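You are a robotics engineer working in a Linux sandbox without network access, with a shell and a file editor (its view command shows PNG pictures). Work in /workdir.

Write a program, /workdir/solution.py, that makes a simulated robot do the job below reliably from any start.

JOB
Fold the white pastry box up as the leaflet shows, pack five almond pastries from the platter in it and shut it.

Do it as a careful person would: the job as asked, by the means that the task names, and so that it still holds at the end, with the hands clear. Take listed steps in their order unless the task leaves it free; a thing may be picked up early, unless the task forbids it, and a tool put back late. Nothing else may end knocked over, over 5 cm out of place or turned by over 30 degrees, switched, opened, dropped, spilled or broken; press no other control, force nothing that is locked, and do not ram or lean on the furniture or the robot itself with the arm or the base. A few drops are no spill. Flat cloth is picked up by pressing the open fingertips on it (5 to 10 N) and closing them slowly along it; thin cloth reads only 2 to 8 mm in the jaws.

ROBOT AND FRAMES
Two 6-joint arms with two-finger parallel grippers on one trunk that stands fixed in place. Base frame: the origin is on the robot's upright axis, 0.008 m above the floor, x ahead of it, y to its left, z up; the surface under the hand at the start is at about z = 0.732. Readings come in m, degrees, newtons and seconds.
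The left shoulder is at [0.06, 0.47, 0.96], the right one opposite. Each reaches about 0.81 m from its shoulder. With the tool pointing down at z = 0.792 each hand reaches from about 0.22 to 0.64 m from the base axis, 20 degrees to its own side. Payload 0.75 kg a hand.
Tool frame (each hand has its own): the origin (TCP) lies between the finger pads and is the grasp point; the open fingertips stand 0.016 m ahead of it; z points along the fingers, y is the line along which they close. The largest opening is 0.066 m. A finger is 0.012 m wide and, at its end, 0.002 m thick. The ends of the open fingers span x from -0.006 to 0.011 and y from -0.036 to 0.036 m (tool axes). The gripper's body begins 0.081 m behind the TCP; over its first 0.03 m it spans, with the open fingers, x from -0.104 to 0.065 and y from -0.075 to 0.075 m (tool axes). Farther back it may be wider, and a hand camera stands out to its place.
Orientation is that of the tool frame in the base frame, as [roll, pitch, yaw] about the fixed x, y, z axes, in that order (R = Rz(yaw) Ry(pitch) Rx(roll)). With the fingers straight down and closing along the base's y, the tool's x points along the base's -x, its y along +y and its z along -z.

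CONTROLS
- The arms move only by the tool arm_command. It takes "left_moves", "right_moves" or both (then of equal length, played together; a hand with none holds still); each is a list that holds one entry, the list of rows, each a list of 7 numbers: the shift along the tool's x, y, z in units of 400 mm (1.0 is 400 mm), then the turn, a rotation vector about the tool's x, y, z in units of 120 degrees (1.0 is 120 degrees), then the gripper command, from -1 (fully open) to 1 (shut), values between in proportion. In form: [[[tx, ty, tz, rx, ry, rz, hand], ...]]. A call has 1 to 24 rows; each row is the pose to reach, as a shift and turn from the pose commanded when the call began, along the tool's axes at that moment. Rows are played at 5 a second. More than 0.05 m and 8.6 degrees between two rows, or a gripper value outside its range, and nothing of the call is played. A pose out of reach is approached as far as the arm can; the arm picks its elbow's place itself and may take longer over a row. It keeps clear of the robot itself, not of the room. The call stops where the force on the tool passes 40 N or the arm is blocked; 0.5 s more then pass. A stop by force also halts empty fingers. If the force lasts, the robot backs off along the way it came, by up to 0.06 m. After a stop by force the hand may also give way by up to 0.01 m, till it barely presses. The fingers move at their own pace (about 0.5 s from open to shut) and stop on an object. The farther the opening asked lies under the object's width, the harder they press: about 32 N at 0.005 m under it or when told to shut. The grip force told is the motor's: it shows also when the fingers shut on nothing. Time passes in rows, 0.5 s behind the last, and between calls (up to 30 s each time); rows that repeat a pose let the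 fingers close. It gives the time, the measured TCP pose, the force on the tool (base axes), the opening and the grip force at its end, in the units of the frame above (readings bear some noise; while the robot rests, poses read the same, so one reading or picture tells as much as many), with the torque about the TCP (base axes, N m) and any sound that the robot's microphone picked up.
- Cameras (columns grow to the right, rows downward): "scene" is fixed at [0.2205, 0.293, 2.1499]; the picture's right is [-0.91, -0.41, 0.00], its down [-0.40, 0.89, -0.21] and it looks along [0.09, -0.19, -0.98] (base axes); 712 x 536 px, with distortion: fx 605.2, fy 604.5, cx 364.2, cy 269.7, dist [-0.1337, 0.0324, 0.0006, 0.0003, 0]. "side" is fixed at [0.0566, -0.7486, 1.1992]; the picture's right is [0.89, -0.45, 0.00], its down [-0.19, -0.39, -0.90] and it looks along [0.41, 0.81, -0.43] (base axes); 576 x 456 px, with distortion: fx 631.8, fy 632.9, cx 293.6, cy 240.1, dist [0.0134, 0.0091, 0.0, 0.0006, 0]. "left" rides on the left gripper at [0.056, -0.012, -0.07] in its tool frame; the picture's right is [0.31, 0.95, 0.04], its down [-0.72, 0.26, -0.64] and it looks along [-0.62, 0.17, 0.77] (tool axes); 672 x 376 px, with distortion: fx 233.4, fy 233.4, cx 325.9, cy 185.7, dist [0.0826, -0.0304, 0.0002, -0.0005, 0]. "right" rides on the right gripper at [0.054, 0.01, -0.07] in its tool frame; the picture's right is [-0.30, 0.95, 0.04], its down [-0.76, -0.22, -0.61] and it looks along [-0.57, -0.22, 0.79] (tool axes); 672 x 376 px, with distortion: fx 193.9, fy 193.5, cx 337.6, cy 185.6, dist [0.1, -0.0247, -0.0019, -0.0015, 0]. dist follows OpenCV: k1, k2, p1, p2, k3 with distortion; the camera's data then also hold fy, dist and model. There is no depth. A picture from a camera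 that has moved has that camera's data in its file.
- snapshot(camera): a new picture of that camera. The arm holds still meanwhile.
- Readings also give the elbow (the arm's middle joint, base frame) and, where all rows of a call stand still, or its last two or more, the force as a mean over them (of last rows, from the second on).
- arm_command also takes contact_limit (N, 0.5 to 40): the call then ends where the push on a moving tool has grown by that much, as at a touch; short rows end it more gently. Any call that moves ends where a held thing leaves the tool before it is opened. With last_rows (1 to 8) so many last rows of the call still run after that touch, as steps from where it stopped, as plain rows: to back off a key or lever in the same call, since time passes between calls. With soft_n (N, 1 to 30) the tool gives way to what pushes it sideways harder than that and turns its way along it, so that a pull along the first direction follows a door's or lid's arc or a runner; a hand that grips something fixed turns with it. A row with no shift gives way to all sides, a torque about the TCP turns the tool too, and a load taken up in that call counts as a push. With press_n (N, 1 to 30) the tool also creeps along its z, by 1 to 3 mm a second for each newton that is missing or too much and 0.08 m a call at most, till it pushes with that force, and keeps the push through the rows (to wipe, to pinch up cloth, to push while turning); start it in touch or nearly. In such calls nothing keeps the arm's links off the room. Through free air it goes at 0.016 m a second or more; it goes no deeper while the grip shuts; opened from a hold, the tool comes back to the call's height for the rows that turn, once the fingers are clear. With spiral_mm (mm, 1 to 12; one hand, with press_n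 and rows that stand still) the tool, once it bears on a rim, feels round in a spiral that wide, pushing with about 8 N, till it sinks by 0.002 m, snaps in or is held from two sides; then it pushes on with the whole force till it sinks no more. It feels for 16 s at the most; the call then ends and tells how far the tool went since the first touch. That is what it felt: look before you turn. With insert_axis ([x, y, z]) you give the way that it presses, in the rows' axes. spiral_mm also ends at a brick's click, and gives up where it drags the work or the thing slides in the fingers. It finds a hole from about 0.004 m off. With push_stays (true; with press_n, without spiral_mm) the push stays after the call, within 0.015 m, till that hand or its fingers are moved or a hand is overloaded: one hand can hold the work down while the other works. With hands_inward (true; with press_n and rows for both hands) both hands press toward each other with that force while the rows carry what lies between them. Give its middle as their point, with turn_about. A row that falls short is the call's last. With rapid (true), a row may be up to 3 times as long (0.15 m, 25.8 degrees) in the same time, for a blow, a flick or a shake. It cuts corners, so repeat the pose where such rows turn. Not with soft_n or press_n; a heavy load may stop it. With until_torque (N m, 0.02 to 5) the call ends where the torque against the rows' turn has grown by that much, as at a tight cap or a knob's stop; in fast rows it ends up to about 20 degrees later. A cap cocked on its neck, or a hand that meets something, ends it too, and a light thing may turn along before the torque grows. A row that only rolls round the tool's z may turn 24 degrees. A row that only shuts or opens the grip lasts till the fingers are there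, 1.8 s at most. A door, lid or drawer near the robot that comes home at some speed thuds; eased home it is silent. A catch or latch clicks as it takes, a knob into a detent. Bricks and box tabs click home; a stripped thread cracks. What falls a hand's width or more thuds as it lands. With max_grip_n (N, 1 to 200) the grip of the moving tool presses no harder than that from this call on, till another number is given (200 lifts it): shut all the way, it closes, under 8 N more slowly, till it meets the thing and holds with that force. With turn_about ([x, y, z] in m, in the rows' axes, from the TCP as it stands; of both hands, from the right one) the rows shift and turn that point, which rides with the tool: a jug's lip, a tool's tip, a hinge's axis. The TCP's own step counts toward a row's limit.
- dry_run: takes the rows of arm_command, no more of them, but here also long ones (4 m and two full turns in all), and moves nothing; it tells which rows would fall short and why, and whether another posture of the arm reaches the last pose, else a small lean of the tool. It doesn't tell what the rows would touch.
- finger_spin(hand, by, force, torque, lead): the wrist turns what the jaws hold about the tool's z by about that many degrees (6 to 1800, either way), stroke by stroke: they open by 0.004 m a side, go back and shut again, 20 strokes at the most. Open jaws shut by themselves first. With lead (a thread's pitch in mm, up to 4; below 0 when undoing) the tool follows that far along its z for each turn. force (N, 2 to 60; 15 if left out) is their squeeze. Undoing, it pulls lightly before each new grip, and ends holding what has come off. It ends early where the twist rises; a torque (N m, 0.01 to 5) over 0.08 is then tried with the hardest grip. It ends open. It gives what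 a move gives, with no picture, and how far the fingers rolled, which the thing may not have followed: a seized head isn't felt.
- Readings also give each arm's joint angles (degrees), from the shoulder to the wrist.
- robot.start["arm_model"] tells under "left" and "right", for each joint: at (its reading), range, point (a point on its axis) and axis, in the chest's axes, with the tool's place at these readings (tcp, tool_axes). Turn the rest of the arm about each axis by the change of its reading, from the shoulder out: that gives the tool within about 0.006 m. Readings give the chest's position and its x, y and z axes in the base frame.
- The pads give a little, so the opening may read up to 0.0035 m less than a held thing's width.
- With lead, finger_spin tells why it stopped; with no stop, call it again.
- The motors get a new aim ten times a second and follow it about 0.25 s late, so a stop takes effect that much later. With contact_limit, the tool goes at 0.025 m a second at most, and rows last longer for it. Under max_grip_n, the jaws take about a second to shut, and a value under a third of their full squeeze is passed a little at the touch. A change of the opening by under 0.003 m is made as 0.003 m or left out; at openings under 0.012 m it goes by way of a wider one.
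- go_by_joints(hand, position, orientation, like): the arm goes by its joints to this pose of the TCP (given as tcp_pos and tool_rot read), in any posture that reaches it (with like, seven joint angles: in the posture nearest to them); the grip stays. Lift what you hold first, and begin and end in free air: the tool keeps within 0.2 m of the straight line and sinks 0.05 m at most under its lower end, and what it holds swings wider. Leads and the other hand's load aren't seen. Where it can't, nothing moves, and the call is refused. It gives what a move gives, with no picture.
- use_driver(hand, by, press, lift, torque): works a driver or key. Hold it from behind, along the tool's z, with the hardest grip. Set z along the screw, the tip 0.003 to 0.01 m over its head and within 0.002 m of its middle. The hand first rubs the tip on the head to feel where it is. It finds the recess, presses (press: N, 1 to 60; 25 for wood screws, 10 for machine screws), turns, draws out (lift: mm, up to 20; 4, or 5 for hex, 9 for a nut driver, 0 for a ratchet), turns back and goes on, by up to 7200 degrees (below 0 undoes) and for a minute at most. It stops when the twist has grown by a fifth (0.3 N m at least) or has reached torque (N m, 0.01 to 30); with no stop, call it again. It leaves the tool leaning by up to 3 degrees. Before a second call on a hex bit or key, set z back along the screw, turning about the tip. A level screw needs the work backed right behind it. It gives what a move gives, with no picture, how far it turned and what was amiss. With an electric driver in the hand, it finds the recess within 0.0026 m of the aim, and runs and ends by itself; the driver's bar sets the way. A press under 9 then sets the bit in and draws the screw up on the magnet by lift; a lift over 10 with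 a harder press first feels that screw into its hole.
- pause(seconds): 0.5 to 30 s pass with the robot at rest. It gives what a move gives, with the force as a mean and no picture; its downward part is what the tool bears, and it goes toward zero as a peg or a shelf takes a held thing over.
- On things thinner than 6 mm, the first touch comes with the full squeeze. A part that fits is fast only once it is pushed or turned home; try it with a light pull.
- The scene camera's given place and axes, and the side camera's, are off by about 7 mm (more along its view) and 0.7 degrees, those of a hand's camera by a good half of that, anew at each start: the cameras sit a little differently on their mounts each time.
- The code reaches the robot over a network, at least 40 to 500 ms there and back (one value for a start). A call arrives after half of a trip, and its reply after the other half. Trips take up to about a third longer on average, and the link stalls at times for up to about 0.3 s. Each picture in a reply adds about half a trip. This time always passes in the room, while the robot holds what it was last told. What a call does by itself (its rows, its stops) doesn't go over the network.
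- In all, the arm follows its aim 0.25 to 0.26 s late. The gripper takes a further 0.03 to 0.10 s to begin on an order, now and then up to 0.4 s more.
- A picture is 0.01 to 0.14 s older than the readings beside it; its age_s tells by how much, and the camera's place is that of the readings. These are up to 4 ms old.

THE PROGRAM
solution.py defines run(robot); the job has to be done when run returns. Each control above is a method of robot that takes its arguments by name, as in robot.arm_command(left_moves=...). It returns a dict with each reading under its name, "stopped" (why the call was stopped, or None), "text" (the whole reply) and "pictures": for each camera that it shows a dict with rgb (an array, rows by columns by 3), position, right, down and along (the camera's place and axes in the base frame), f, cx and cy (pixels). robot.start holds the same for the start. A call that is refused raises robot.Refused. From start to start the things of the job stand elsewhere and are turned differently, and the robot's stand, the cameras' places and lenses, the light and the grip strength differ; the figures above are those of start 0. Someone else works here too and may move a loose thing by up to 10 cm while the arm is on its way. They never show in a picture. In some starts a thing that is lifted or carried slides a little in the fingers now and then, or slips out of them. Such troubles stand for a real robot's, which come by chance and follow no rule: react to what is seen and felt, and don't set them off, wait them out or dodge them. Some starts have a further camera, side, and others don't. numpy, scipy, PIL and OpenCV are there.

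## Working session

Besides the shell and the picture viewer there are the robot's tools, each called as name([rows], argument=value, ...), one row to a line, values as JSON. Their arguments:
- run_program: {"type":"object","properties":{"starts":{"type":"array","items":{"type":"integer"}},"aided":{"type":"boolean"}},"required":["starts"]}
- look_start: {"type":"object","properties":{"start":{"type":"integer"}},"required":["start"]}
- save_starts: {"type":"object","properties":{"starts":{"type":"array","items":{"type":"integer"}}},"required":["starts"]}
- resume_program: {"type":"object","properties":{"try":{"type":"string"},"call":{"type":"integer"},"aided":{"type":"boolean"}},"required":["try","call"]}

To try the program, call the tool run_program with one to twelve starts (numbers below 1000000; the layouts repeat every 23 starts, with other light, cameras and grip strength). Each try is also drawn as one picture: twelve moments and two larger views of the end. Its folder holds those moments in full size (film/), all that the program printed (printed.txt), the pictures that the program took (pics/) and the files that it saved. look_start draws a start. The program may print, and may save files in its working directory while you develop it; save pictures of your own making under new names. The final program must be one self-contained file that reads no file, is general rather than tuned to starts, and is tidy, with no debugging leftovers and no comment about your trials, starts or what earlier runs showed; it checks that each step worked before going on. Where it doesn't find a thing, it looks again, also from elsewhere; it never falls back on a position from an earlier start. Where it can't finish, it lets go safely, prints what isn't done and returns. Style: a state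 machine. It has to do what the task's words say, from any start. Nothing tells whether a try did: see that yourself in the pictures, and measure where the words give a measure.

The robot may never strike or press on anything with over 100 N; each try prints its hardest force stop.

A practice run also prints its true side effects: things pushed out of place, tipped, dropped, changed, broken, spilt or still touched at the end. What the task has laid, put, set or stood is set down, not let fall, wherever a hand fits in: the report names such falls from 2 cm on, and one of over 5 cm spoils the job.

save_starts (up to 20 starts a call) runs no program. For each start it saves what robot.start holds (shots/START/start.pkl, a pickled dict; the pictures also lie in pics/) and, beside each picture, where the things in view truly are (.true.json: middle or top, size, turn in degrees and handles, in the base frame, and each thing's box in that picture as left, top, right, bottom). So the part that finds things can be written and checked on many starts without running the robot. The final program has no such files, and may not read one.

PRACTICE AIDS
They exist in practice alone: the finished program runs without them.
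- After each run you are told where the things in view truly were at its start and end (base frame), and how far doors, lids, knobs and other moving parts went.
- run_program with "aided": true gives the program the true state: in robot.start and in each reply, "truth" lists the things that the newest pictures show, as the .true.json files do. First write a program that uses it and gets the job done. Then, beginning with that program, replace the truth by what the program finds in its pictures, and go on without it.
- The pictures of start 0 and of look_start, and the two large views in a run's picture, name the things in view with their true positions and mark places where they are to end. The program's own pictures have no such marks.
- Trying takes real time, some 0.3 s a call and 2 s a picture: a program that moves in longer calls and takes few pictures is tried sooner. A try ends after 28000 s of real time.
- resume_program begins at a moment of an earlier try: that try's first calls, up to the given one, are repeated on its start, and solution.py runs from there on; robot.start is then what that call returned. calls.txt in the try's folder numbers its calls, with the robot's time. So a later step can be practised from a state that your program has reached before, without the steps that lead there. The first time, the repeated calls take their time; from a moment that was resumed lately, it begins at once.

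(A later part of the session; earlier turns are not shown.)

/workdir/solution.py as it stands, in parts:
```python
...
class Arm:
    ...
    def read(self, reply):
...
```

run_program(starts=[288,289,290,291,292,293,294,295,296,297,298,299])

```text
start 288: the program ran to its end; ended at 1624 s after 739 calls; force stops 0; side effects: none; picture: runs/093_start288/film.png
truly, at the start (base frame, m): white pastry box middle [0.369, 0.103, 0.747], turned 9.0 degrees; almond pastry middle [0.47, -0.23, 0.761], turned 87.0 degrees; white pastry box inside top [0.368, 0.105, 0.749], turned 9.0 degrees; almond pastry middle [0.529, -0.21, 0.761], turned -78.0 degrees; almond pastry middle [0.34, -0.235, 0.761], turned -82.0 degrees; almond pastry middle [0.394, -0.228, 0.761], turned -76.0 degrees; almond pastry middle [0.591, -0.154, 0.761], turned 109.0 degrees; white pastry box front wall middle [0.387, -0.012, 0.747], turned to -0.0 degrees (shut 90.0, open 0.0); white pastry box wall top middle [0.392, -0.039, 0.747], turned to -0.0 degrees (shut 90.0, open 0.0); white pastry box inner wall middle [0.396, -0.066, 0.747], turned to -0.0 degrees (shut 90.0, open 0.0); white pastry box left front ear middle [0.253, -0.035, 0.747], turned to -0.0 degrees (shut 90.0, open 0.0); platter middle [0.463, -0.215, 0.751], turned 109.0 degrees; white pastry box left side middle [0.234, 0.081, 0.747], turned to 0.0 degrees (shut 90.0, open 0.0); white pastry box right front ear middle [0.522, 0.009, 0.747], turned to -0.0 degrees (shut 90.0, open 0.0); white pastry box right side middle [0.503, 0.125, 0.747], turned to 0.0 degrees (shut 90.0, open 0.0); white pastry box back wall middle [0.35, 0.218, 0.747], turned to -0.0 degrees (shut 90.0, open 0.0)
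truly, at the end (base frame, m): white pastry box middle [0.373, 0.068, 0.747], turned 6.0 degrees; almond pastry middle [0.371, 0.131, 0.761], turned -177.0 degrees; white pastry box inside top [0.373, 0.07, 0.749], turned 6.0 degrees; almond pastry middle [0.438, 0.056, 0.761], turned -85.0 degrees; almond pastry middle [0.395, 0.056, 0.761], turned 96.0 degrees; almond pastry middle [0.351, 0.05, 0.761], turned -84.0 degrees; almond pastry middle [0.308, 0.045, 0.761], turned -84.0 degrees
truly, parts that move: white pastry box front wall turns from 90 (shut) to 0 (open) degrees: -0 at the start, -1.2 to 90.5 on the way, 89.4 at the end; white pastry box wall top turns from 90 (shut) to 0 (open) degrees: -0 at the start, -0.1 to 106.6 on the way, 91.8 at the end; white pastry box inner wall turns from 90 (shut) to 0 (open) degrees: -0 at the start, -0 to 109.4 on the way, 87.3 at the end; white pastry box left front ear turns from 90 (shut) to 0 (open) degrees: -0 at the start, -73.2 to 149.5 on the way, 89.6 at the end; white pastry box left side turns from 90 (shut) to 0 (open) degrees: 0 at the start, 0 to 160.7 on the way, 90.7 at the end; white pastry box right front ear turns from 90 (shut) to 0 (open) degrees: -0 at the start, -72.7 to 142.6 on the way, 89.6 at the end; white pastry box right side turns from 90 (shut) to 0 (open) degrees: 0 at the start, 0 to 160.6 on the way, 90.4 at the end; white pastry box back wall turns from 90 (shut) to 0 (open) degrees: -0 at the start, -2.8 to 90.5 on the way, 87.5 at the end

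start 289: the program ran to its end; ended at 1714 s after 729 calls; force stops 0; side effects: none; picture: runs/093_start289/film.png
truly, at the start (base frame, m): white pastry box middle [0.453, 0.077, 0.746], turned -7.0 degrees; almond pastry middle [0.339, -0.287, 0.762], turned -101.0 degrees; white pastry box inside top [0.453, 0.079, 0.748], turned -7.0 degrees; almond pastry middle [0.288, -0.258, 0.762], turned -114.0 degrees; almond pastry middle [0.237, -0.21, 0.762], turned 69.0 degrees; almond pastry middle [0.408, -0.314, 0.762], turned -127.0 degrees; almond pastry middle [0.448, -0.344, 0.762], turned 57.0 degrees; white pastry box left front ear middle [0.303, -0.022, 0.746], turned to -0.0 degrees (shut 90.0, open 0.0); white pastry box left side middle [0.318, 0.095, 0.746], turned to 0.0 degrees (shut 90.0, open 0.0); platter middle [0.351, -0.282, 0.75], turned -118.0 degrees; white pastry box front wall middle [0.438, -0.038, 0.746], turned to -0.0 degrees (shut 90.0, open 0.0); white pastry box wall top middle [0.434, -0.066, 0.746], turned to -0.0 degrees (shut 90.0, open 0.0); white pastry box inner wall middle [0.431, -0.093, 0.746], turned to -0.0 degrees (shut 90.0, open 0.0); white pastry box left back ear middle [0.333, 0.209, 0.746], turned to 0.0 degrees (shut 90.0, open 0.0); white pastry box back wall middle [0.468, 0.192, 0.746], turned to -0.0 degrees (shut 90.0, open 0.0); white pastry box right front ear middle [0.573, -0.057, 0.746], turned to -0.0 degrees (shut 90.0, open 0.0)
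truly, at the end (base frame, m): white pastry box middle [0.415, 0.042, 0.746], turned 1.0 degrees; almond pastry middle [0.411, 0.104, 0.761], turned -176.0 degrees; white pastry box inside top [0.415, 0.044, 0.748], turned 1.0 degrees; almond pastry middle [0.481, 0.02, 0.761], turned 90.0 degrees; almond pastry middle [0.435, 0.02, 0.761], turned 91.0 degrees; almond pastry middle [0.392, 0.019, 0.761], turned -89.0 degrees; almond pastry middle [0.35, 0.024, 0.761], turned -90.0 degrees
truly, parts that move: white pastry box left front ear turns from 90 (shut) to 0 (open) degrees: -0 at the start, -70.9 to 149.8 on the way, 89.6 at the end; white pastry box left side turns from 90 (shut) to 0 (open) degrees: 0 at the start, 0 to 160.1 on the way, 90.2 at the end; white pastry box front wall turns from 90 (shut) to 0 (open) degrees: -0 at the start, -0.8 to 90.5 on the way, 89.4 at the end; white pastry box wall top turns from 90 (shut) to 0 (open) degrees: -0 at the start, -0.1 to 108.5 on the way, 92.9 at the end; white pastry box inner wall turns from 90 (shut) to 0 (open) degrees: -0 at the start, -0 to 110.8 on the way, 86.2 at the end; white pastry box left back ear turns from 90 (shut) to 0 (open) degrees: 0 at the start, -71.3 to 150.4 on the way, 89.5 at the end; white pastry box back wall turns from 90 (shut) to 0 (open) degrees: -0 at the start, -10.4 to 90.5 on the way, 87.5 at the end; white pastry box right front ear turns from 90 (shut) to 0 (open) degrees: -0 at the start, -75.3 to 143.2 on the way, 89.6 at the end

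start 290: the program ran to its end; ended at 1742 s after 849 calls; force stops 0; side effects: none; picture: runs/093_start290/film.png
truly, at the start (base frame, m): white pastry box middle [0.349, 0.287, 0.748], turned -15.0 degrees; almond pastry middle [0.38, -0.118, 0.762], turned 101.0 degrees; white pastry box inside top [0.35, 0.289, 0.749], turned -15.0 degrees; almond pastry middle [0.544, -0.005, 0.762], turned 121.0 degrees; almond pastry middle [0.33, -0.16, 0.762], turned 126.0 degrees; almond pastry middle [0.498, -0.06, 0.762], turned 106.0 degrees; almond pastry middle [0.442, -0.068, 0.762], turned 113.0 degrees; platter middle [0.437, -0.078, 0.752], turned -60.0 degrees; white pastry box front wall middle [0.32, 0.175, 0.748], turned to -0.0 degrees (shut 90.0, open 0.0); white pastry box wall top middle [0.312, 0.148, 0.748], turned to -0.0 degrees (shut 90.0, open 0.0); white pastry box inner wall middle [0.305, 0.121, 0.748], turned to -0.0 degrees (shut 90.0, open 0.0); white pastry box right side middle [0.481, 0.252, 0.748], turned to 0.0 degrees (shut 90.0, open 0.0); white pastry box right front ear middle [0.451, 0.139, 0.748], turned to -0.0 degrees (shut 90.0, open 0.0); white pastry box left side middle [0.218, 0.322, 0.748], turned to 0.0 degrees (shut 90.0, open 0.0); white pastry box left front ear middle [0.188, 0.208, 0.748], turned to -0.0 degrees (shut 90.0, open 0.0); white pastry box back wall middle [0.379, 0.399, 0.748], turned to -0.0 degrees (shut 90.0, open 0.0)
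truly, at the end (base frame, m): white pastry box middle [0.335, 0.107, 0.748], turned 8.0 degrees; almond pastry middle [0.32, 0.165, 0.761], turned 8.0 degrees; white pastry box inside top [0.335, 0.109, 0.749], turned 8.0 degrees; almond pastry middle [0.401, 0.099, 0.761], turned 97.0 degrees; almond pastry middle [0.358, 0.092, 0.761], turned 99.0 degrees; almond pastry middle [0.315, 0.089, 0.761], turned 98.0 degrees; almond pastry middle [0.271, 0.08, 0.761], turned 99.0 degrees
truly, parts that move: white pastry box front wall turns from 90 (shut) to 0 (open) degrees: -0 at the start, -0.2 to 90.5 on the way, 89.4 at the end; white pastry box wall top turns from 90 (shut) to 0 (open) degrees: -0 at the start, -0.1 to 103.1 on the way, 91.1 at the end; white pastry box inner wall turns from 90 (shut) to 0 (open) degrees: -0 at the start, -0 to 109.9 on the way, 88 at the end; white pastry box right side turns from 90 (shut) to 0 (open) degrees: 0 at the start, 0 to 160.6 on the way, 90.3 at the end; white pastry box right front ear turns from 90 (shut) to 0 (open) degrees: -0 at the start, -72.6 to 149.9 on the way, 89.6 at the end; white pastry box left side turns from 90 (shut) to 0 (open) degrees: 0 at the start, 0 to 160.4 on the way, 90.4 at the end; white pastry box left front ear turns from 90 (shut) to 0 (open) degrees: -0 at the start, -72.5 to 151.1 on the way, 89.6 at the end; white pastry box back wall turns from 90 (shut) to 0 (open) degrees: -0 at the start, -8.6 to 90.5 on the way, 87.5 at the end

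start 291: the program ran to its end; ended at 1561 s after 753 calls; force stops 0; side effects: none; picture: runs/093_start291/film.png
truly, at the start (base frame, m): white pastry box middle [0.456, 0.142, 0.741], turned -11.0 degrees; almond pastry middle [0.567, -0.183, 0.755], turned 116.0 degrees; white pastry box inside top [0.456, 0.144, 0.742], turned -11.0 degrees; almond pastry middle [0.441, -0.192, 0.755], turned -89.0 degrees; almond pastry middle [0.499, -0.201, 0.755], turned 101.0 degrees; almond pastry middle [0.387, -0.221, 0.755], turned 89.0 degrees; almond pastry middle [0.329, -0.232, 0.755], turned 100.0 degrees; white pastry box left side middle [0.322, 0.168, 0.741], turned to 0.0 degrees (shut 90.0, open 0.0); white pastry box left front ear middle [0.299, 0.053, 0.741], turned to -0.0 degrees (shut 90.0, open 0.0); white pastry box front wall middle [0.433, 0.028, 0.741], turned to -0.0 degrees (shut 90.0, open 0.0); white pastry box wall top middle [0.428, 0.0, 0.741], turned to -0.0 degrees (shut 90.0, open 0.0); platter middle [0.444, -0.201, 0.744], turned -78.0 degrees; white pastry box inner wall middle [0.422, -0.026, 0.741], turned to -0.0 degrees (shut 90.0, open 0.0); white pastry box left back ear middle [0.345, 0.282, 0.741], turned to 0.0 degrees (shut 90.0, open 0.0); white pastry box back wall middle [0.478, 0.256, 0.741], turned to -0.0 degrees (shut 90.0, open 0.0); white pastry box right side middle [0.589, 0.116, 0.741], turned to 0.0 degrees (shut 90.0, open 0.0)
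truly, at the end (base frame, m): white pastry box middle [0.361, 0.079, 0.741], turned 3.0 degrees; almond pastry middle [0.357, 0.14, 0.754], turned -176.0 degrees; white pastry box inside top [0.361, 0.08, 0.742], turned 3.0 degrees; almond pastry middle [0.426, 0.067, 0.754], turned 93.0 degrees; almond pastry middle [0.382, 0.057, 0.754], turned 94.0 degrees; almond pastry middle [0.339, 0.06, 0.754], turned 94.0 degrees; almond pastry middle [0.295, 0.053, 0.754], turned 93.0 degrees
truly, parts that move: white pastry box left side turns from 90 (shut) to 0 (open) degrees: 0 at the start, -0.2 to 160.3 on the way, 90.2 at the end; white pastry box left front ear turns from 90 (shut) to 0 (open) degrees: -0 at the start, -71.8 to 151.8 on the way, 89.6 at the end; white pastry box front wall turns from 90 (shut) to 0 (open) degrees: -0 at the start, -1 to 90.6 on the way, 89.4 at the end; white pastry box wall top turns from 90 (shut) to 0 (open) degrees: -0 at the start, -0.1 to 100 on the way, 90.2 at the end; white pastry box inner wall turns from 90 (shut) to 0 (open) degrees: -0 at the start, -0 to 110.6 on the way, 89 at the end; white pastry box left back ear turns from 90 (shut) to 0 (open) degrees: 0 at the start, -72.2 to 152.7 on the way, 89.4 at the end; white pastry box back wall turns from 90 (shut) to 0 (open) degrees: -0 at the start, -5 to 90.5 on the way, 87.5 at the end; white pastry box right side turns from 90 (shut) to 0 (open) degrees: 0 at the start, 0 to 160.3 on the way, 90.1 at the end
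While packing the pastries: the box has been moved

start 292: the program ran to its end; ended at 1691 s after 767 calls; force stops 0; side effects: none; picture: runs/093_start292/film.png
truly, at the start (base frame, m): white pastry box middle [0.352, 0.102, 0.744], turned 18.0 degrees; almond pastry middle [0.62, -0.256, 0.759], turned 110.0 degrees; white pastry box inside top [0.352, 0.104, 0.746], turned 18.0 degrees; almond pastry middle [0.478, -0.279, 0.759], turned -75.0 degrees; almond pastry middle [0.533, -0.27, 0.759], turned -81.0 degrees; almond pastry middle [0.345, -0.296, 0.759], turned -101.0 degrees; almond pastry middle [0.424, -0.28, 0.759], turned 101.0 degrees; white pastry box front wall middle [0.388, -0.009, 0.744], turned to -0.0 degrees (shut 90.0, open 0.0); white pastry box wall top middle [0.397, -0.035, 0.744], turned to -0.0 degrees (shut 90.0, open 0.0); white pastry box inner wall middle [0.405, -0.061, 0.744], turned to -0.0 degrees (shut 90.0, open 0.0); white pastry box left front ear middle [0.259, -0.052, 0.744], turned to -0.0 degrees (shut 90.0, open 0.0); white pastry box left side middle [0.223, 0.06, 0.744], turned to 0.0 degrees (shut 90.0, open 0.0); white pastry box right front ear middle [0.518, 0.032, 0.744], turned to -0.0 degrees (shut 90.0, open 0.0); white pastry box right side middle [0.482, 0.144, 0.744], turned to 0.0 degrees (shut 90.0, open 0.0); platter middle [0.477, -0.267, 0.748], turned -81.0 degrees; white pastry box back wall middle [0.316, 0.212, 0.744], turned to -0.0 degrees (shut 90.0, open 0.0)
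truly, at the end (base frame, m): white pastry box middle [0.376, 0.064, 0.744], turned 4.0 degrees; almond pastry middle [0.371, 0.126, 0.758], turned -176.0 degrees; white pastry box inside top [0.375, 0.066, 0.746], turned 4.0 degrees; almond pastry middle [0.443, 0.056, 0.758], turned -84.0 degrees; almond pastry middle [0.398, 0.049, 0.758], turned -85.0 degrees; almond pastry middle [0.354, 0.042, 0.758], turned 94.0 degrees; almond pastry middle [0.31, 0.042, 0.758], turned -87.0 degrees
truly, parts that move: white pastry box front wall turns from 90 (shut) to 0 (open) degrees: -0 at the start, -0.9 to 90.6 on the way, 89.4 at the end; white pastry box wall top turns from 90 (shut) to 0 (open) degrees: -0 at the start, -0.1 to 107.7 on the way, 91.3 at the end; white pastry box inner wall turns from 90 (shut) to 0 (open) degrees: -0 at the start, -0 to 109.9 on the way, 87.9 at the end; white pastry box left front ear turns from 90 (shut) to 0 (open) degrees: -0 at the start, -52.8 to 148.6 on the way, 89.6 at the end; white pastry box left side turns from 90 (shut) to 0 (open) degrees: 0 at the start, 0 to 154.8 on the way, 90.7 at the end; white pastry box right front ear turns from 90 (shut) to 0 (open) degrees: -0 at the start, -73.4 to 147 on the way, 89.6 at the end; white pastry box right side turns from 90 (shut) to 0 (open) degrees: 0 at the start, 0 to 160.8 on the way, 91.4 at the end; white pastry box back wall turns from 90 (shut) to 0 (open) degrees: -0 at the start, -2.9 to 90.5 on the way, 87.5 at the end

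start 293: the program ran to its end; ended at 1799 s after 788 calls; force stops 2, the hardest at 40 N; side effects: none; picture: runs/093_start293/film.png
truly, at the start (base frame, m): white pastry box middle [0.444, 0.079, 0.743], turned 10.0 degrees; almond pastry middle [0.351, -0.305, 0.759], turned 76.0 degrees; white pastry box inside top [0.444, 0.081, 0.745], turned 10.0 degrees; almond pastry middle [0.498, -0.27, 0.759], turned -120.0 degrees; almond pastry middle [0.434, -0.288, 0.759], turned -115.0 degrees; almond pastry middle [0.561, -0.288, 0.759], turned 56.0 degrees; almond pastry middle [0.288, -0.29, 0.759], turned 90.0 degrees; white pastry box left side middle [0.31, 0.055, 0.743], turned to 0.0 degrees (shut 90.0, open 0.0); white pastry box left front ear middle [0.332, -0.061, 0.743], turned to -0.0 degrees (shut 90.0, open 0.0); platter middle [0.426, -0.294, 0.747], turned -92.0 degrees; white pastry box left back ear middle [0.29, 0.168, 0.743], turned to 0.0 degrees (shut 90.0, open 0.0); white pastry box front wall middle [0.465, -0.035, 0.743], turned to -0.0 degrees (shut 90.0, open 0.0); white pastry box wall top middle [0.47, -0.063, 0.743], turned to -0.0 degrees (shut 90.0, open 0.0); white pastry box inner wall middle [0.475, -0.09, 0.743], turned to -0.0 degrees (shut 90.0, open 0.0); white pastry box back wall middle [0.424, 0.193, 0.743], turned to -0.0 degrees (shut 90.0, open 0.0); white pastry box left lid wing middle [0.279, 0.283, 0.743], turned to 0.0 degrees (shut 90.0, open 0.0)
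truly, at the end (base frame, m): white pastry box middle [0.378, 0.06, 0.743], turned 6.0 degrees; almond pastry middle [0.376, 0.125, 0.757], turned 7.0 degrees; white pastry box inside top [0.378, 0.062, 0.745], turned 6.0 degrees; almond pastry middle [0.447, 0.048, 0.757], turned 94.0 degrees; almond pastry middle [0.401, 0.042, 0.757], turned 96.0 degrees; almond pastry middle [0.358, 0.041, 0.757], turned 96.0 degrees; almond pastry middle [0.313, 0.038, 0.757], turned 95.0 degrees
truly, parts that move: white pastry box left side turns from 90 (shut) to 0 (open) degrees: 0 at the start, 0 to 160.6 on the way, 90.3 at the end; white pastry box left front ear turns from 90 (shut) to 0 (open) degrees: -0 at the start, -72.9 to 153.1 on the way, 89.6 at the end; white pastry box left back ear turns from 90 (shut) to 0 (open) degrees: 0 at the start, -73.3 to 149.2 on the way, 89.5 at the end; white pastry box front wall turns from 90 (shut) to 0 (open) degrees: -0 at the start, -1 to 90.6 on the way, 89.4 at the end; white pastry box wall top turns from 90 (shut) to 0 (open) degrees: -0 at the start, -0.1 to 101.6 on the way, 90.9 at the end; white pastry box inner wall turns from 90 (shut) to 0 (open) degrees: -0 at the start, -0 to 109.7 on the way, 88.3 at the end; white pastry box back wall turns from 90 (shut) to 0 (open) degrees: -0 at the start, -2.3 to 90.5 on the way, 87.5 at the end; white pastry box left lid wing turns from 90 (shut) to 0 (open) degrees: 0 at the start, 0 to 159.9 on the way, 93.3 at the end
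While locking the inner wall: stopped in row 4 (left hand): the force on the tool passed its limit at 40 N (the readings are from after the stop); the commanded pose is now the measured one
While locking the inner wall: stopped in row 3 (left hand): the force on the tool passed its limit at 40 N (the readings are from after the stop); the commanded pose is now the measured one

start 294: the program ran to its end; ended at 1543 s after 741 calls; force stops 0; side effects: none; picture: runs/093_start294/film.png
truly, at the start (base frame, m): white pastry box middle [0.409, 0.113, 0.747], turned -14.0 degrees; almond pastry middle [0.436, -0.316, 0.761], turned -26.0 degrees; white pastry box inside top [0.41, 0.114, 0.748], turned -14.0 degrees; almond pastry middle [0.484, -0.206, 0.761], turned -40.0 degrees; almond pastry middle [0.471, -0.267, 0.761], turned -46.0 degrees; almond pastry middle [0.342, -0.409, 0.761], turned -29.0 degrees; almond pastry middle [0.392, -0.385, 0.761], turned -32.0 degrees; platter middle [0.422, -0.322, 0.751], turned 143.0 degrees; white pastry box left front ear middle [0.248, 0.032, 0.747], turned to -0.0 degrees (shut 90.0, open 0.0); white pastry box wall top middle [0.374, -0.027, 0.747], turned to -0.0 degrees (shut 90.0, open 0.0); white pastry box front wall middle [0.381, 0.0, 0.747], turned to -0.0 degrees (shut 90.0, open 0.0); white pastry box inner wall middle [0.367, -0.054, 0.747], turned to -0.0 degrees (shut 90.0, open 0.0); white pastry box left side middle [0.277, 0.146, 0.747], turned to 0.0 degrees (shut 90.0, open 0.0); white pastry box right front ear middle [0.512, -0.035, 0.747], turned to -0.0 degrees (shut 90.0, open 0.0); white pastry box left back ear middle [0.306, 0.258, 0.747], turned to 0.0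 degrees (shut 90.0, open 0.0); white pastry box right side middle [0.541, 0.079, 0.747], turned to 0.0 degrees (shut 90.0, open 0.0)
truly, at the end (base frame, m): white pastry box middle [0.359, 0.07, 0.747], turned 7.0 degrees; almond pastry middle [0.348, 0.131, 0.76], turned 8.0 degrees; white pastry box inside top [0.359, 0.072, 0.748], turned 7.0 degrees; almond pastry middle [0.425, 0.057, 0.76], turned -83.0 degrees; almond pastry middle [0.38, 0.051, 0.76], turned -83.0 degrees; almond pastry middle [0.337, 0.046, 0.76], turned -83.0 degrees; almond pastry middle [0.295, 0.037, 0.76], turned -83.0 degrees
truly, parts that move: white pastry box left front ear turns from 90 (shut) to 0 (open) degrees: -0 at the start, -70 to 153.3 on the way, 89.6 at the end; white pastry box wall top turns from 90 (shut) to 0 (open) degrees: -0 at the start, -0.1 to 106.9 on the way, 93 at the end; white pastry box front wall turns from 90 (shut) to 0 (open) degrees: -0 at the start, -1.8 to 90.6 on the way, 89.4 at the end; white pastry box inner wall turns from 90 (shut) to 0 (open) degrees: -0 at the start, -0 to 110.3 on the way, 86.2 at the end; white pastry box left side turns from 90 (shut) to 0 (open) degrees: 0 at the start, 0 to 159.7 on the way, 90.2 at the end; white pastry box right front ear turns from 90 (shut) to 0 (open) degrees: -0 at the start, -72.7 to 140.1 on the way, 89.6 at the end; white pastry box left back ear turns from 90 (shut) to 0 (open) degrees: 0 at the start, -70.4 to 153.7 on the way, 89.4 at the end; white pastry box right side turns from 90 (shut) to 0 (open) degrees: 0 at the start, 0 to 160.6 on the way, 90.4 at the end

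start 295: the program ran to its end; ended at 1523 s after 719 calls; force stops 1, the hardest at 40 N; side effects: none; picture: runs/093_start295/film.png
truly, at the start (base frame, m): white pastry box middle [0.445, 0.16, 0.738], turned 14.0 degrees; almond pastry middle [0.419, -0.33, 0.751], turned -33.0 degrees; white pastry box inside top [0.445, 0.162, 0.739], turned 14.0 degrees; almond pastry middle [0.427, -0.274, 0.751], turned 154.0 degrees; almond pastry middle [0.452, -0.204, 0.751], turned -15.0 degrees; almond pastry middle [0.468, -0.116, 0.751], turned 165.0 degrees; almond pastry middle [0.381, -0.387, 0.751], turned 145.0 degrees; white pastry box left side middle [0.313, 0.127, 0.738], turned to 0.0 degrees (shut 90.0, open 0.0); white pastry box left front ear middle [0.342, 0.013, 0.738], turned to -0.0 degrees (shut 90.0, open 0.0); white pastry box front wall middle [0.474, 0.048, 0.738], turned to -0.0 degrees (shut 90.0, open 0.0); white pastry box wall top middle [0.481, 0.021, 0.738], turned to -0.0 degrees (shut 90.0, open 0.0); white pastry box left back ear middle [0.285, 0.239, 0.738], turned to 0.0 degrees (shut 90.0, open 0.0); white pastry box inner wall middle [0.487, -0.006, 0.738], turned to -0.0 degrees (shut 90.0, open 0.0); platter middle [0.426, -0.263, 0.741], turned 166.0 degrees; white pastry box back wall middle [0.416, 0.273, 0.738], turned to -0.0 degrees (shut 90.0, open 0.0); white pastry box right side middle [0.577, 0.194, 0.738], turned to 0.0 degrees (shut 90.0, open 0.0)
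truly, at the end (base frame, m): white pastry box middle [0.362, 0.063, 0.738], turned 3.0 degrees; almond pastry middle [0.356, 0.127, 0.75], turned -177.0 degrees; white pastry box inside top [0.362, 0.065, 0.739], turned 3.0 degrees; almond pastry middle [0.428, 0.051, 0.75], turned -87.0 degrees; almond pastry middle [0.384, 0.046, 0.75], turned 95.0 degrees; almond pastry middle [0.341, 0.039, 0.75], turned -88.0 degrees; almond pastry middle [0.298, 0.037, 0.75], turned 93.0 degrees
truly, parts that move: white pastry box left side turns from 90 (shut) to 0 (open) degrees: 0 at the start, -0.3 to 160.5 on the way, 90.4 at the end; white pastry box left front ear turns from 90 (shut) to 0 (open) degrees: -0 at the start, -72.3 to 151 on the way, 89.6 at the end; white pastry box front wall turns from 90 (shut) to 0 (open) degrees: -0 at the start, -0.9 to 90.6 on the way, 89.4 at the end; white pastry box wall top turns from 90 (shut) to 0 (open) degrees: -0 at the start, -0.1 to 109.3 on the way, 92.6 at the end; white pastry box left back ear turns from 90 (shut) to 0 (open) degrees: 0 at the start, -72.7 to 155.1 on the way, 89.5 at the end; white pastry box inner wall turns from 90 (shut) to 0 (open) degrees: -0 at the start, -0 to 109.1 on the way, 86.5 at the end; white pastry box back wall turns from 90 (shut) to 0 (open) degrees: -0 at the start, -5 to 90.5 on the way, 87.5 at the end; white pastry box right side turns from 90 (shut) to 0 (open) degrees: 0 at the start, 0 to 159.8 on the way, 90.4 at the end
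While folding the sides up: the far back ear is not between the fingers
While locking the inner wall: stopped in row 10 (right hand): the force on the tool passed its limit at 40 N (the readings are from after the stop); the commanded pose is now the measured one

start 296: the program ran to its end; ended at 1940 s after 778 calls; force stops 0; side effects: none; picture: runs/093_start296/film.png
truly, at the start (base frame, m): white pastry box middle [0.322, 0.291, 0.751], turned -157.0 degrees; almond pastry middle [0.56, -0.183, 0.766], turned -86.0 degrees; white pastry box inside top [0.323, 0.289, 0.753], turned -157.0 degrees; almond pastry middle [0.676, -0.175, 0.766], turned -102.0 degrees; almond pastry middle [0.485, -0.204, 0.766], turned -91.0 degrees; almond pastry middle [0.61, -0.198, 0.766], turned 93.0 degrees; almond pastry middle [0.422, -0.214, 0.766], turned -78.0 degrees; white pastry box back wall middle [0.367, 0.184, 0.751], turned to -0.0 degrees (shut 90.0, open 0.0); white pastry box lid middle [0.41, 0.082, 0.751], turned to 0.0 degrees (shut 90.0, open 0.0); white pastry box right lid wing middle [0.295, 0.029, 0.751], turned to 0.0 degrees (shut 90.0, open 0.0); white pastry box right back ear middle [0.242, 0.131, 0.751], turned to 0.0 degrees (shut 90.0, open 0.0); white pastry box lid flap middle [0.452, -0.017, 0.751], turned to 0.0 degrees (shut 90.0, open 0.0); white pastry box right side middle [0.197, 0.238, 0.751], turned to 0.0 degrees (shut 90.0, open 0.0); white pastry box left lid wing middle [0.528, 0.128, 0.751], turned to 0.0 degrees (shut 90.0, open 0.0); white pastry box left back ear middle [0.492, 0.237, 0.751], turned to 0.0 degrees (shut 90.0, open 0.0); white pastry box left side middle [0.447, 0.344, 0.751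], turned to 0.0 degrees (shut 90.0, open 0.0)
truly, at the end (base frame, m): white pastry box middle [0.367, 0.065, 0.751], turned 5.0 degrees; almond pastry middle [0.36, 0.123, 0.765], turned -176.0 degrees; white pastry box inside top [0.366, 0.066, 0.753], turned 5.0 degrees; almond pastry middle [0.432, 0.055, 0.765], turned 96.0 degrees; almond pastry middle [0.389, 0.05, 0.765], turned -85.0 degrees; almond pastry middle [0.346, 0.046, 0.765], turned -87.0 degrees; almond pastry middle [0.301, 0.039, 0.765], turned -86.0 degrees
truly, parts that move: white pastry box back wall turns from 90 (shut) to 0 (open) degrees: -0 at the start, -3.4 to 90.5 on the way, 87.5 at the end; white pastry box lid turns from 90 (shut) to 0 (open) degrees: 0 at the start, -3.5 to 93.8 on the way, 93.8 at the end; white pastry box right lid wing turns from 90 (shut) to 0 (open) degrees: 0 at the start, 0 to 159.9 on the way, 91.9 at the end; white pastry box right back ear turns from 90 (shut) to 0 (open) degrees: 0 at the start, -73.8 to 150.3 on the way, 90 at the end; white pastry box lid flap turns from 90 (shut) to 0 (open) degrees: 0 at the start, 0 to 109.3 on the way, 85.9 at the end; white pastry box right side turns from 90 (shut) to 0 (open) degrees: 0 at the start, 0 to 160.8 on the way, 90.3 at the end; white pastry box left lid wing turns from 90 (shut) to 0 (open) degrees: 0 at the start, 0 to 158 on the way, 93.1 at the end; white pastry box left back ear turns from 90 (shut) to 0 (open) degrees: 0 at the start, -70.3 to 151.1 on the way, 89.5 at the end
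While packing the pastries: stopped in row 7 (right hand): the held thing left the tool; the commanded pose is now the measured one

start 297: the program ran to its end; ended at 1629 s after 691 calls; force stops 1, the hardest at 40 N; side effects: none; picture: runs/093_start297/film.png
truly, at the start (base frame, m): white pastry box middle [0.403, 0.124, 0.748], turned -11.0 degrees; almond pastry middle [0.278, -0.223, 0.762], turned 69.0 degrees; white pastry box inside top [0.404, 0.126, 0.75], turned -11.0 degrees; almond pastry middle [0.391, -0.234, 0.762], turned -111.0 degrees; almond pastry middle [0.336, -0.215, 0.762], turned 73.0 degrees; almond pastry middle [0.518, -0.28, 0.762], turned 66.0 degrees; almond pastry middle [0.479, -0.239, 0.762], turned -116.0 degrees; platter middle [0.409, -0.231, 0.752], turned -104.0 degrees; white pastry box left front ear middle [0.247, 0.035, 0.748], turned to -0.0 degrees (shut 90.0, open 0.0); white pastry box front wall middle [0.381, 0.01, 0.748], turned to -0.0 degrees (shut 90.0, open 0.0); white pastry box left side middle [0.27, 0.15, 0.748], turned to 0.0 degrees (shut 90.0, open 0.0); white pastry box wall top middle [0.376, -0.018, 0.748], turned to -0.0 degrees (shut 90.0, open 0.0); white pastry box inner wall middle [0.37, -0.044, 0.748], turned to -0.0 degrees (shut 90.0, open 0.0); white pastry box left back ear middle [0.292, 0.264, 0.748], turned to 0.0 degrees (shut 90.0, open 0.0); white pastry box right front ear middle [0.514, -0.018, 0.748], turned to -0.0 degrees (shut 90.0, open 0.0); white pastry box back wall middle [0.426, 0.238, 0.748], turned to -0.0 degrees (shut 90.0, open 0.0)
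truly, at the end (base frame, m): white pastry box middle [0.354, 0.053, 0.748], turned -7.0 degrees; almond pastry middle [0.363, 0.113, 0.761], turned -6.0 degrees; white pastry box inside top [0.354, 0.054, 0.75], turned -7.0 degrees; almond pastry middle [0.415, 0.022, 0.761], turned 84.0 degrees; almond pastry middle [0.372, 0.031, 0.761], turned -97.0 degrees; almond pastry middle [0.328, 0.034, 0.761], turned 83.0 degrees; almond pastry middle [0.286, 0.043, 0.761], turned 83.0 degrees
truly, parts that move: white pastry box left front ear turns from 90 (shut) to 0 (open) degrees: -0 at the start, -71 to 151 on the way, 89.6 at the end; white pastry box front wall turns from 90 (shut) to 0 (open) degrees: -0 at the start, -0.6 to 90.5 on the way, 89.4 at the end; white pastry box left side turns from 90 (shut) to 0 (open) degrees: 0 at the start, 0 to 160 on the way, 90.3 at the end; white pastry box wall top turns from 90 (shut) to 0 (open) degrees: -0 at the start, -0.1 to 103.2 on the way, 92 at the end; white pastry box inner wall turns from 90 (shut) to 0 (open) degrees: -0 at the start, -0 to 110.1 on the way, 87.2 at the end; white pastry box left back ear turns from 90 (shut) to 0 (open) degrees: 0 at the start, -71.4 to 152.4 on the way, 89.4 at the end; white pastry box right front ear turns from 90 (shut) to 0 (open) degrees: -0 at the start, -71.3 to 144.5 on the way, 89.6 at the end; white pastry box back wall turns from 90 (shut) to 0 (open) degrees: -0 at the start, -2.2 to 90.5 on the way, 87.5 at the end
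While locking the inner wall: stopped in row 9 (right hand): the force on the tool passed its limit at 40 N (the readings are from after the stop); the commanded pose is now the measured one

start 298: the program ran to its end; ended at 1674 s after 730 calls; force stops 0; side effects: none; picture: runs/093_start298/film.png
truly, at the start (base frame, m): white pastry box middle [0.423, 0.257, 0.745], turned 0.0 degrees; almond pastry middle [0.478, -0.097, 0.761], turned -77.0 degrees; white pastry box inside top [0.423, 0.259, 0.747], turned 0.0 degrees; almond pastry middle [0.405, -0.11, 0.761], turned -40.0 degrees; almond pastry middle [0.604, -0.071, 0.761], turned -92.0 degrees; almond pastry middle [0.537, -0.07, 0.761], turned -76.0 degrees; almond pastry middle [0.332, -0.133, 0.761], turned 109.0 degrees; white pastry box left front ear middle [0.287, 0.14, 0.745], turned to -0.0 degrees (shut 90.0, open 0.0); white pastry box left side middle [0.287, 0.258, 0.745], turned to 0.0 degrees (shut 90.0, open 0.0); white pastry box front wall middle [0.423, 0.141, 0.745], turned to -0.0 degrees (shut 90.0, open 0.0); white pastry box wall top middle [0.423, 0.113, 0.745], turned to -0.0 degrees (shut 90.0, open 0.0); white pastry box inner wall middle [0.423, 0.086, 0.745], turned to -0.0 degrees (shut 90.0, open 0.0); platter middle [0.478, -0.1, 0.749], turned 105.0 degrees; white pastry box left back ear middle [0.288, 0.373, 0.745], turned to 0.0 degrees (shut 90.0, open 0.0); white pastry box back wall middle [0.424, 0.373, 0.745], turned to -0.0 degrees (shut 90.0, open 0.0); white pastry box right front ear middle [0.559, 0.139, 0.745], turned to -0.0 degrees (shut 90.0, open 0.0)
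truly, at the end (base frame, m): white pastry box middle [0.365, 0.083, 0.745], turned 8.0 degrees; almond pastry middle [0.356, 0.142, 0.76], turned -173.0 degrees; white pastry box inside top [0.365, 0.085, 0.747], turned 8.0 degrees; almond pastry middle [0.433, 0.073, 0.76], turned -82.0 degrees; almond pastry middle [0.389, 0.067, 0.76], turned -82.0 degrees; almond pastry middle [0.343, 0.06, 0.76], turned -83.0 degrees; almond pastry middle [0.301, 0.058, 0.76], turned 98.0 degrees
truly, parts that move: white pastry box left front ear turns from 90 (shut) to 0 (open) degrees: -0 at the start, -73.8 to 152.5 on the way, 89.6 at the end; white pastry box left side turns from 90 (shut) to 0 (open) degrees: 0 at the start, 0 to 160.9 on the way, 90.3 at the end; white pastry box front wall turns from 90 (shut) to 0 (open) degrees: -0 at the start, -1.2 to 90.6 on the way, 89.4 at the end; white pastry box wall top turns from 90 (shut) to 0 (open) degrees: -0 at the start, -0.1 to 103.2 on the way, 91 at the end; white pastry box inner wall turns from 90 (shut) to 0 (open) degrees: -0 at the start, -0 to 110.7 on the way, 88.2 at the end; white pastry box left back ear turns from 90 (shut) to 0 (open) degrees: 0 at the start, -74.2 to 152.2 on the way, 89.5 at the end; white pastry box back wall turns from 90 (shut) to 0 (open) degrees: -0 at the start, -2.4 to 90.5 on the way, 87.5 at the end; white pastry box right front ear turns from 90 (shut) to 0 (open) degrees: -0 at the start, -73.5 to 141.9 on the way, 89.6 at the end

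start 299: the program ran to its end; ended at 1710 s after 836 calls; force stops 0; side effects: none; picture: runs/093_start299/film.png
truly, at the start (base frame, m): white pastry box middle [0.383, 0.141, 0.733], turned 4.0 degrees; almond pastry middle [0.38, -0.292, 0.748], turned 89.0 degrees; white pastry box inside top [0.383, 0.143, 0.735], turned 4.0 degrees; almond pastry middle [0.617, -0.201, 0.748], turned -63.0 degrees; almond pastry middle [0.546, -0.241, 0.748], turned -82.0 degrees; almond pastry middle [0.492, -0.282, 0.748], turned -80.0 degrees; almond pastry middle [0.43, -0.302, 0.748], turned -100.0 degrees; white pastry box front wall middle [0.391, 0.025, 0.733], turned to -0.0 degrees (shut 90.0, open 0.0); white pastry box wall top middle [0.392, -0.003, 0.733], turned to -0.0 degrees (shut 90.0, open 0.0); white pastry box left front ear middle [0.255, 0.015, 0.733], turned to -0.0 degrees (shut 90.0, open 0.0); white pastry box inner wall middle [0.394, -0.03, 0.733], turned to -0.0 degrees (shut 90.0, open 0.0); white pastry box left side middle [0.247, 0.132, 0.733], turned to 0.0 degrees (shut 90.0, open 0.0); white pastry box right front ear middle [0.526, 0.033, 0.733], turned to -0.0 degrees (shut 90.0, open 0.0); white pastry box back wall middle [0.375, 0.257, 0.733], turned to -0.0 degrees (shut 90.0, open 0.0); white pastry box right side middle [0.519, 0.15, 0.733], turned to 0.0 degrees (shut 90.0, open 0.0); white pastry box left back ear middle [0.24, 0.248, 0.733], turned to 0.0 degrees (shut 90.0, open 0.0)
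truly, at the end (base frame, m): white pastry box middle [0.361, 0.063, 0.733], turned 8.0 degrees; almond pastry middle [0.351, 0.124, 0.747], turned 7.0 degrees; white pastry box inside top [0.361, 0.065, 0.735], turned 8.0 degrees; almond pastry middle [0.432, 0.053, 0.747], turned -84.0 degrees; almond pastry middle [0.386, 0.048, 0.747], turned -82.0 degrees; almond pastry middle [0.341, 0.043, 0.747], turned -82.0 degrees; almond pastry middle [0.298, 0.033, 0.747], turned 97.0 degrees
truly, parts that move: white pastry box front wall turns from 90 (shut) to 0 (open) degrees: -0 at the start, -0.3 to 90.6 on the way, 89.4 at the end; white pastry box wall top turns from 90 (shut) to 0 (open) degrees: -0 at the start, -0.1 to 107.5 on the way, 92.8 at the end; white pastry box left front ear turns from 90 (shut) to 0 (open) degrees: -0 at the start, -72.8 to 148.1 on the way, 89.6 at the end; white pastry box inner wall turns from 90 (shut) to 0 (open) degrees: -0 at the start, -0 to 109.6 on the way, 86.3 at the end; white pastry box left side turns from 90 (shut) to 0 (open) degrees: 0 at the start, 0 to 160.6 on the way, 90.1 at the end; white pastry box right front ear turns from 90 (shut) to 0 (open) degrees: -0 at the start, -71.4 to 143.8 on the way, 89.6 at the end; white pastry box back wall turns from 90 (shut) to 0 (open) degrees: -0 at the start, -1.3 to 90.5 on the way, 87.5 at the end; white pastry box right side turns from 90 (shut) to 0 (open) degrees: 0 at the start, 0 to 160.2 on the way, 90.1 at the end
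While locking the inner wall: an arm fell short of its aim
```

```bash
cd /workdir; cat tools/ends.py; python3 tools/ends.py '093_*'; for d in runs/093_*; do echo $d; cat $d/printed.txt; done
```

```text
import sys, glob
from PIL import Image, ImageDraw
dirs = sorted(d for g in sys.argv[1:] for d in glob.glob('/workdir/runs/' + g))
W, H = 448, 251; M = Image.new('RGB', (3 * W, H * -(-len(dirs) // 3)))
for k, d in enumerate(dirs):
    f = max(glob.glob(d + '/pics/*_right.png'), key=lambda f: int(f.split('/')[-1].split('_')[0]))
    im = Image.open(f).convert('RGB').resize((W, H)); ImageDraw.Draw(im).text((4, H - 14), d.split('/')[-1] + ' ' + f.split('/')[-1], fill=(0, 255, 0))
    M.paste(im, (k % 3 * W, k // 3 * H))
M.save('/tmp/m.png')
runs/093_start288
runs/093_start289
runs/093_start290
runs/093_start291
While packing the pastries: the box has been moved
runs/093_start292
runs/093_start293
While locking the inner wall: stopped in row 4 (left hand): the force on the tool passed its limit at 40 N (the readings are from after the stop); the commanded pose is now the measured one
While locking the inner wall: stopped in row 3 (left hand): the force on the tool passed its limit at 40 N (the readings are from after the stop); the commanded pose is now the measured one
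runs/093_start294
runs/093_start295
While folding the sides up: the far back ear is not between the fingers
While locking the inner wall: stopped in row 10 (right hand): the force on the tool passed its limit at 40 N (the readings are from after the stop); the commanded pose is now the measured one
runs/093_start296
While packing the pastries: stopped in row 7 (right hand): the held thing left the tool; the commanded pose is now the measured one
runs/093_start297
While locking the inner wall: stopped in row 9 (right hand): the force on the tool passed its limit at 40 N (the readings are from after the stop); the commanded pose is now the measured one
runs/093_start298
runs/093_start299
While locking the inner wall: an arm fell short of its aim
```

View /tmp/m.png

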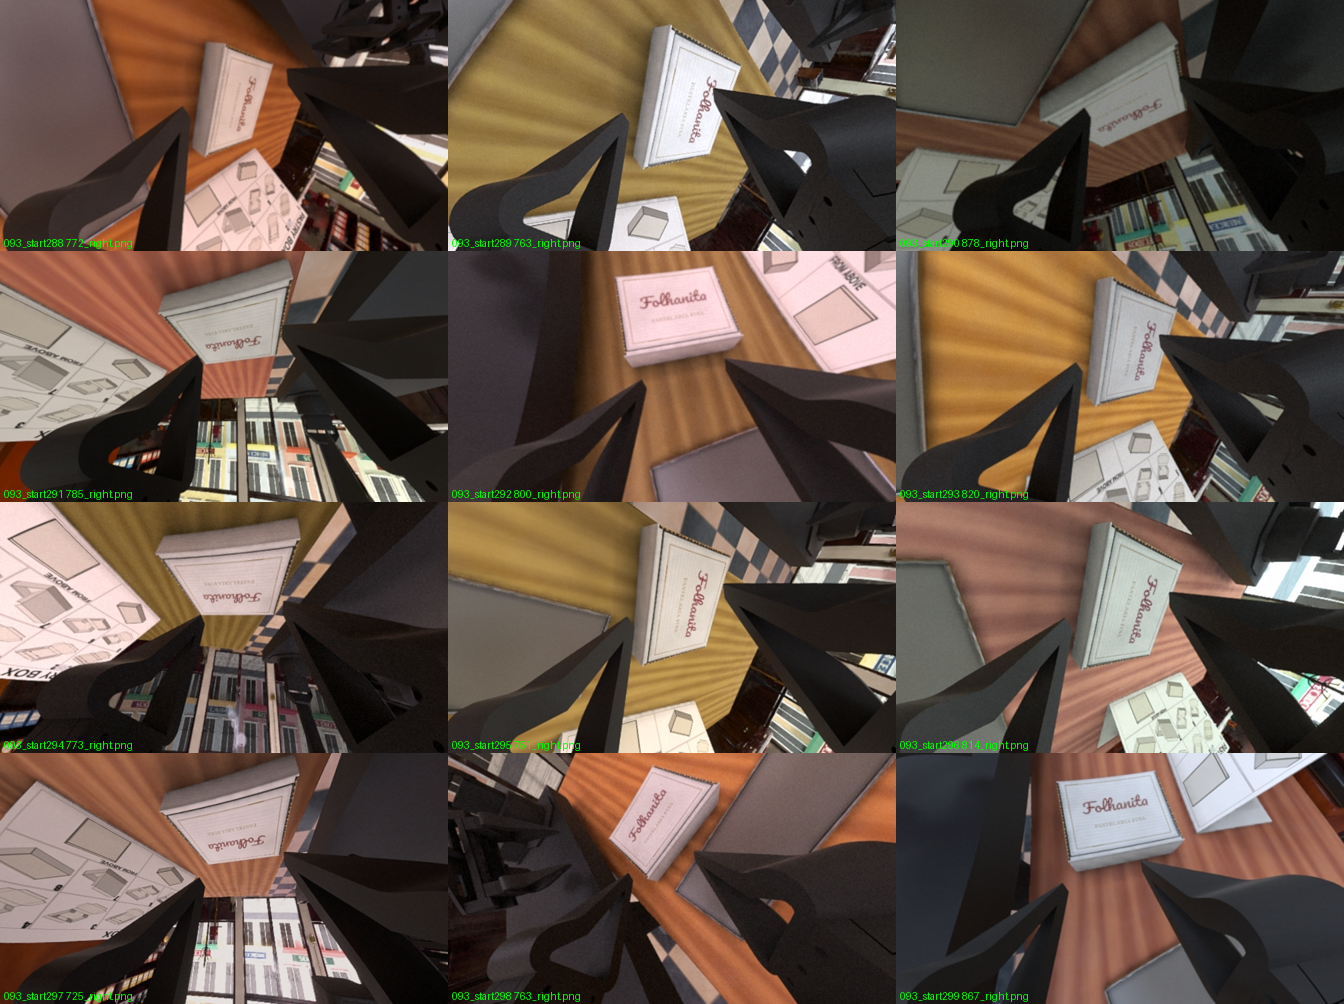

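View /workdir/runs/093_start296/film.png

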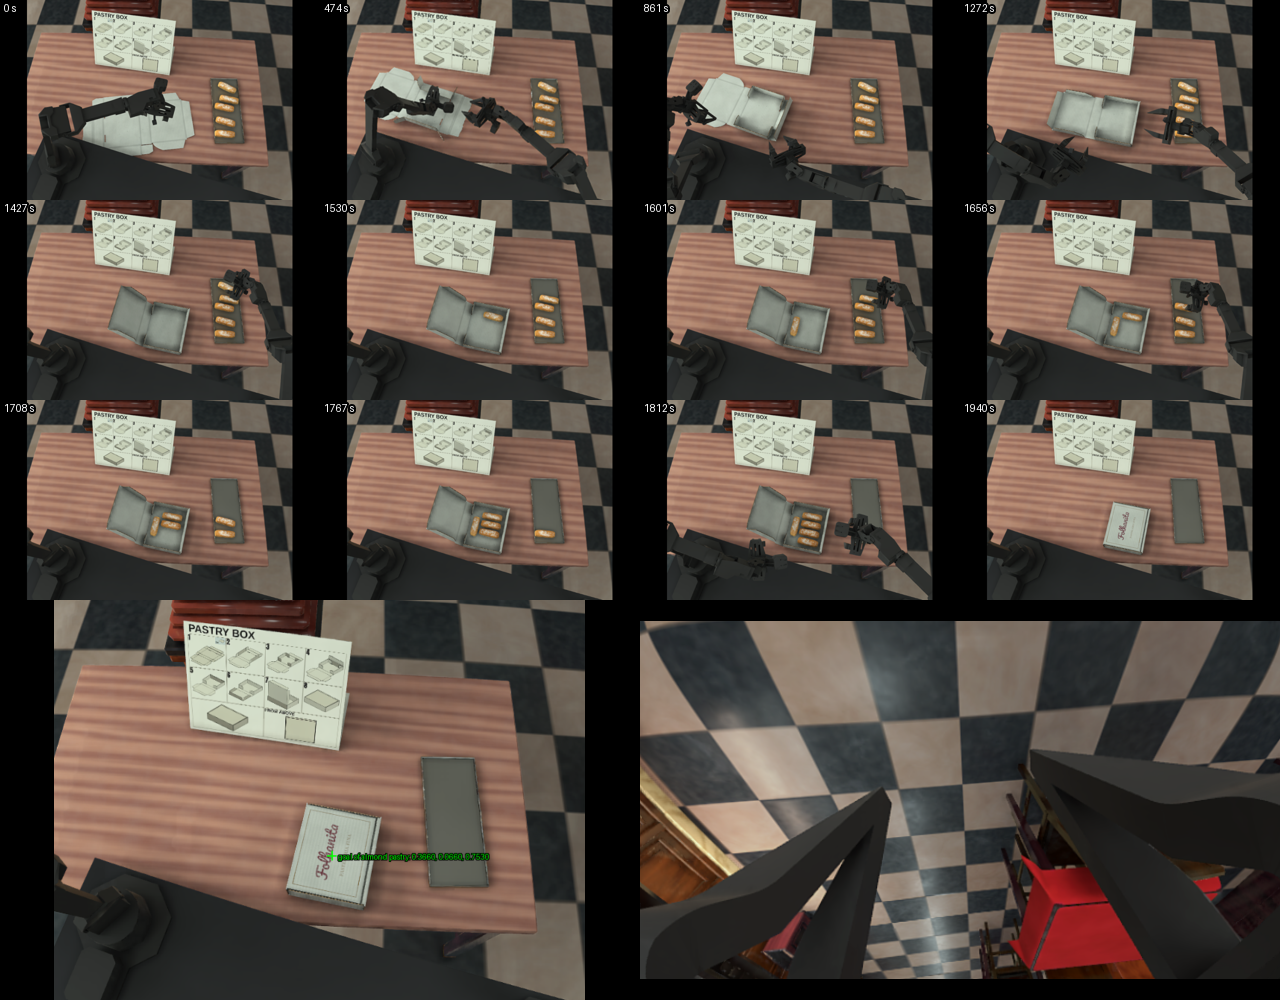

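```bash
cd /workdir && cmp solution.py /tmp/solution_093.py && echo same-as-run; grep -nE "open\(|pickle|imread|imwrite|np\.load|np\.save|truth|aided|TODO|debug|trial|start [0-9]|run [0-9]|sleep" solution.py; echo ---; grep -n "#" solution.py; echo ---; grep -n "print(" solution.py; echo ---; sed -n 1,45p solution.py; python3 -m pyflakes solution.py 2>&1 | head; python3 - <<'EOF'
import ast,re
s=open('/workdir/solution.py').read(); t=ast.parse(s)
for n in ast.walk(t):
    if isinstance(n,(ast.FunctionDef,ast.ClassDef)) and not n.name.startswith(('__','on_')):
        if len(re.findall(r'\b'+n.name+r'\b',s))<2: print('unused',n.name)
EOF
```

```text
same-as-run
---
---
2570:                print("Not done:", ", ".join(state.value[0] for state in list(State)[list(State).index(self.state):-1]))
2589:            print(f"While {self.state.value[0]}: {trouble}")
---
"""Folds the pastry box up, packs five pastries in it and shuts it.

The arms and the cameras are first calibrated on the flat blank. A state machine (Job) then follows the leaflet: after
each stroke it fits a hinged model of the box to new pictures, and goes on only when the fold is seen to stand.

Poses are 4 x 4 frames in the base frame; lengths are in metres, angles in degrees and forces in newtons.
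"""

import collections
import contextlib
import enum
import itertools
import re

import numpy as np
import cv2
from scipy import ndimage, optimize
from scipy.spatial.transform import Rotation

HANDS = ("left", "right")
TIP = 0.016
TIP_CORNER = 0.0049
OPEN = 0.066
FULL_GRIP = 200
PASTRY_GRIP = 2
UP = np.array([0.0, 0.0, 1.0])
DOWN = np.diag([-1.0, 1.0, -1.0])


def vec(*a):
    return np.array(a, float)


def unit(v):
    return v / np.linalg.norm(v)


def turn(axis, degrees):
    x, y, z = unit(np.asarray(axis, float))
    K, a = np.array([[0, -z, y], [z, 0, -x], [-y, x, 0]]), np.radians(degrees)[..., None, None]
    return np.eye(3) + np.sin(a) * K + (1 - np.cos(a)) * K @ K


def rotvec(R):
    return Rotation.from_matrix(R).as_rotvec(degrees=True)
python3.13: No module named pyflakes
```

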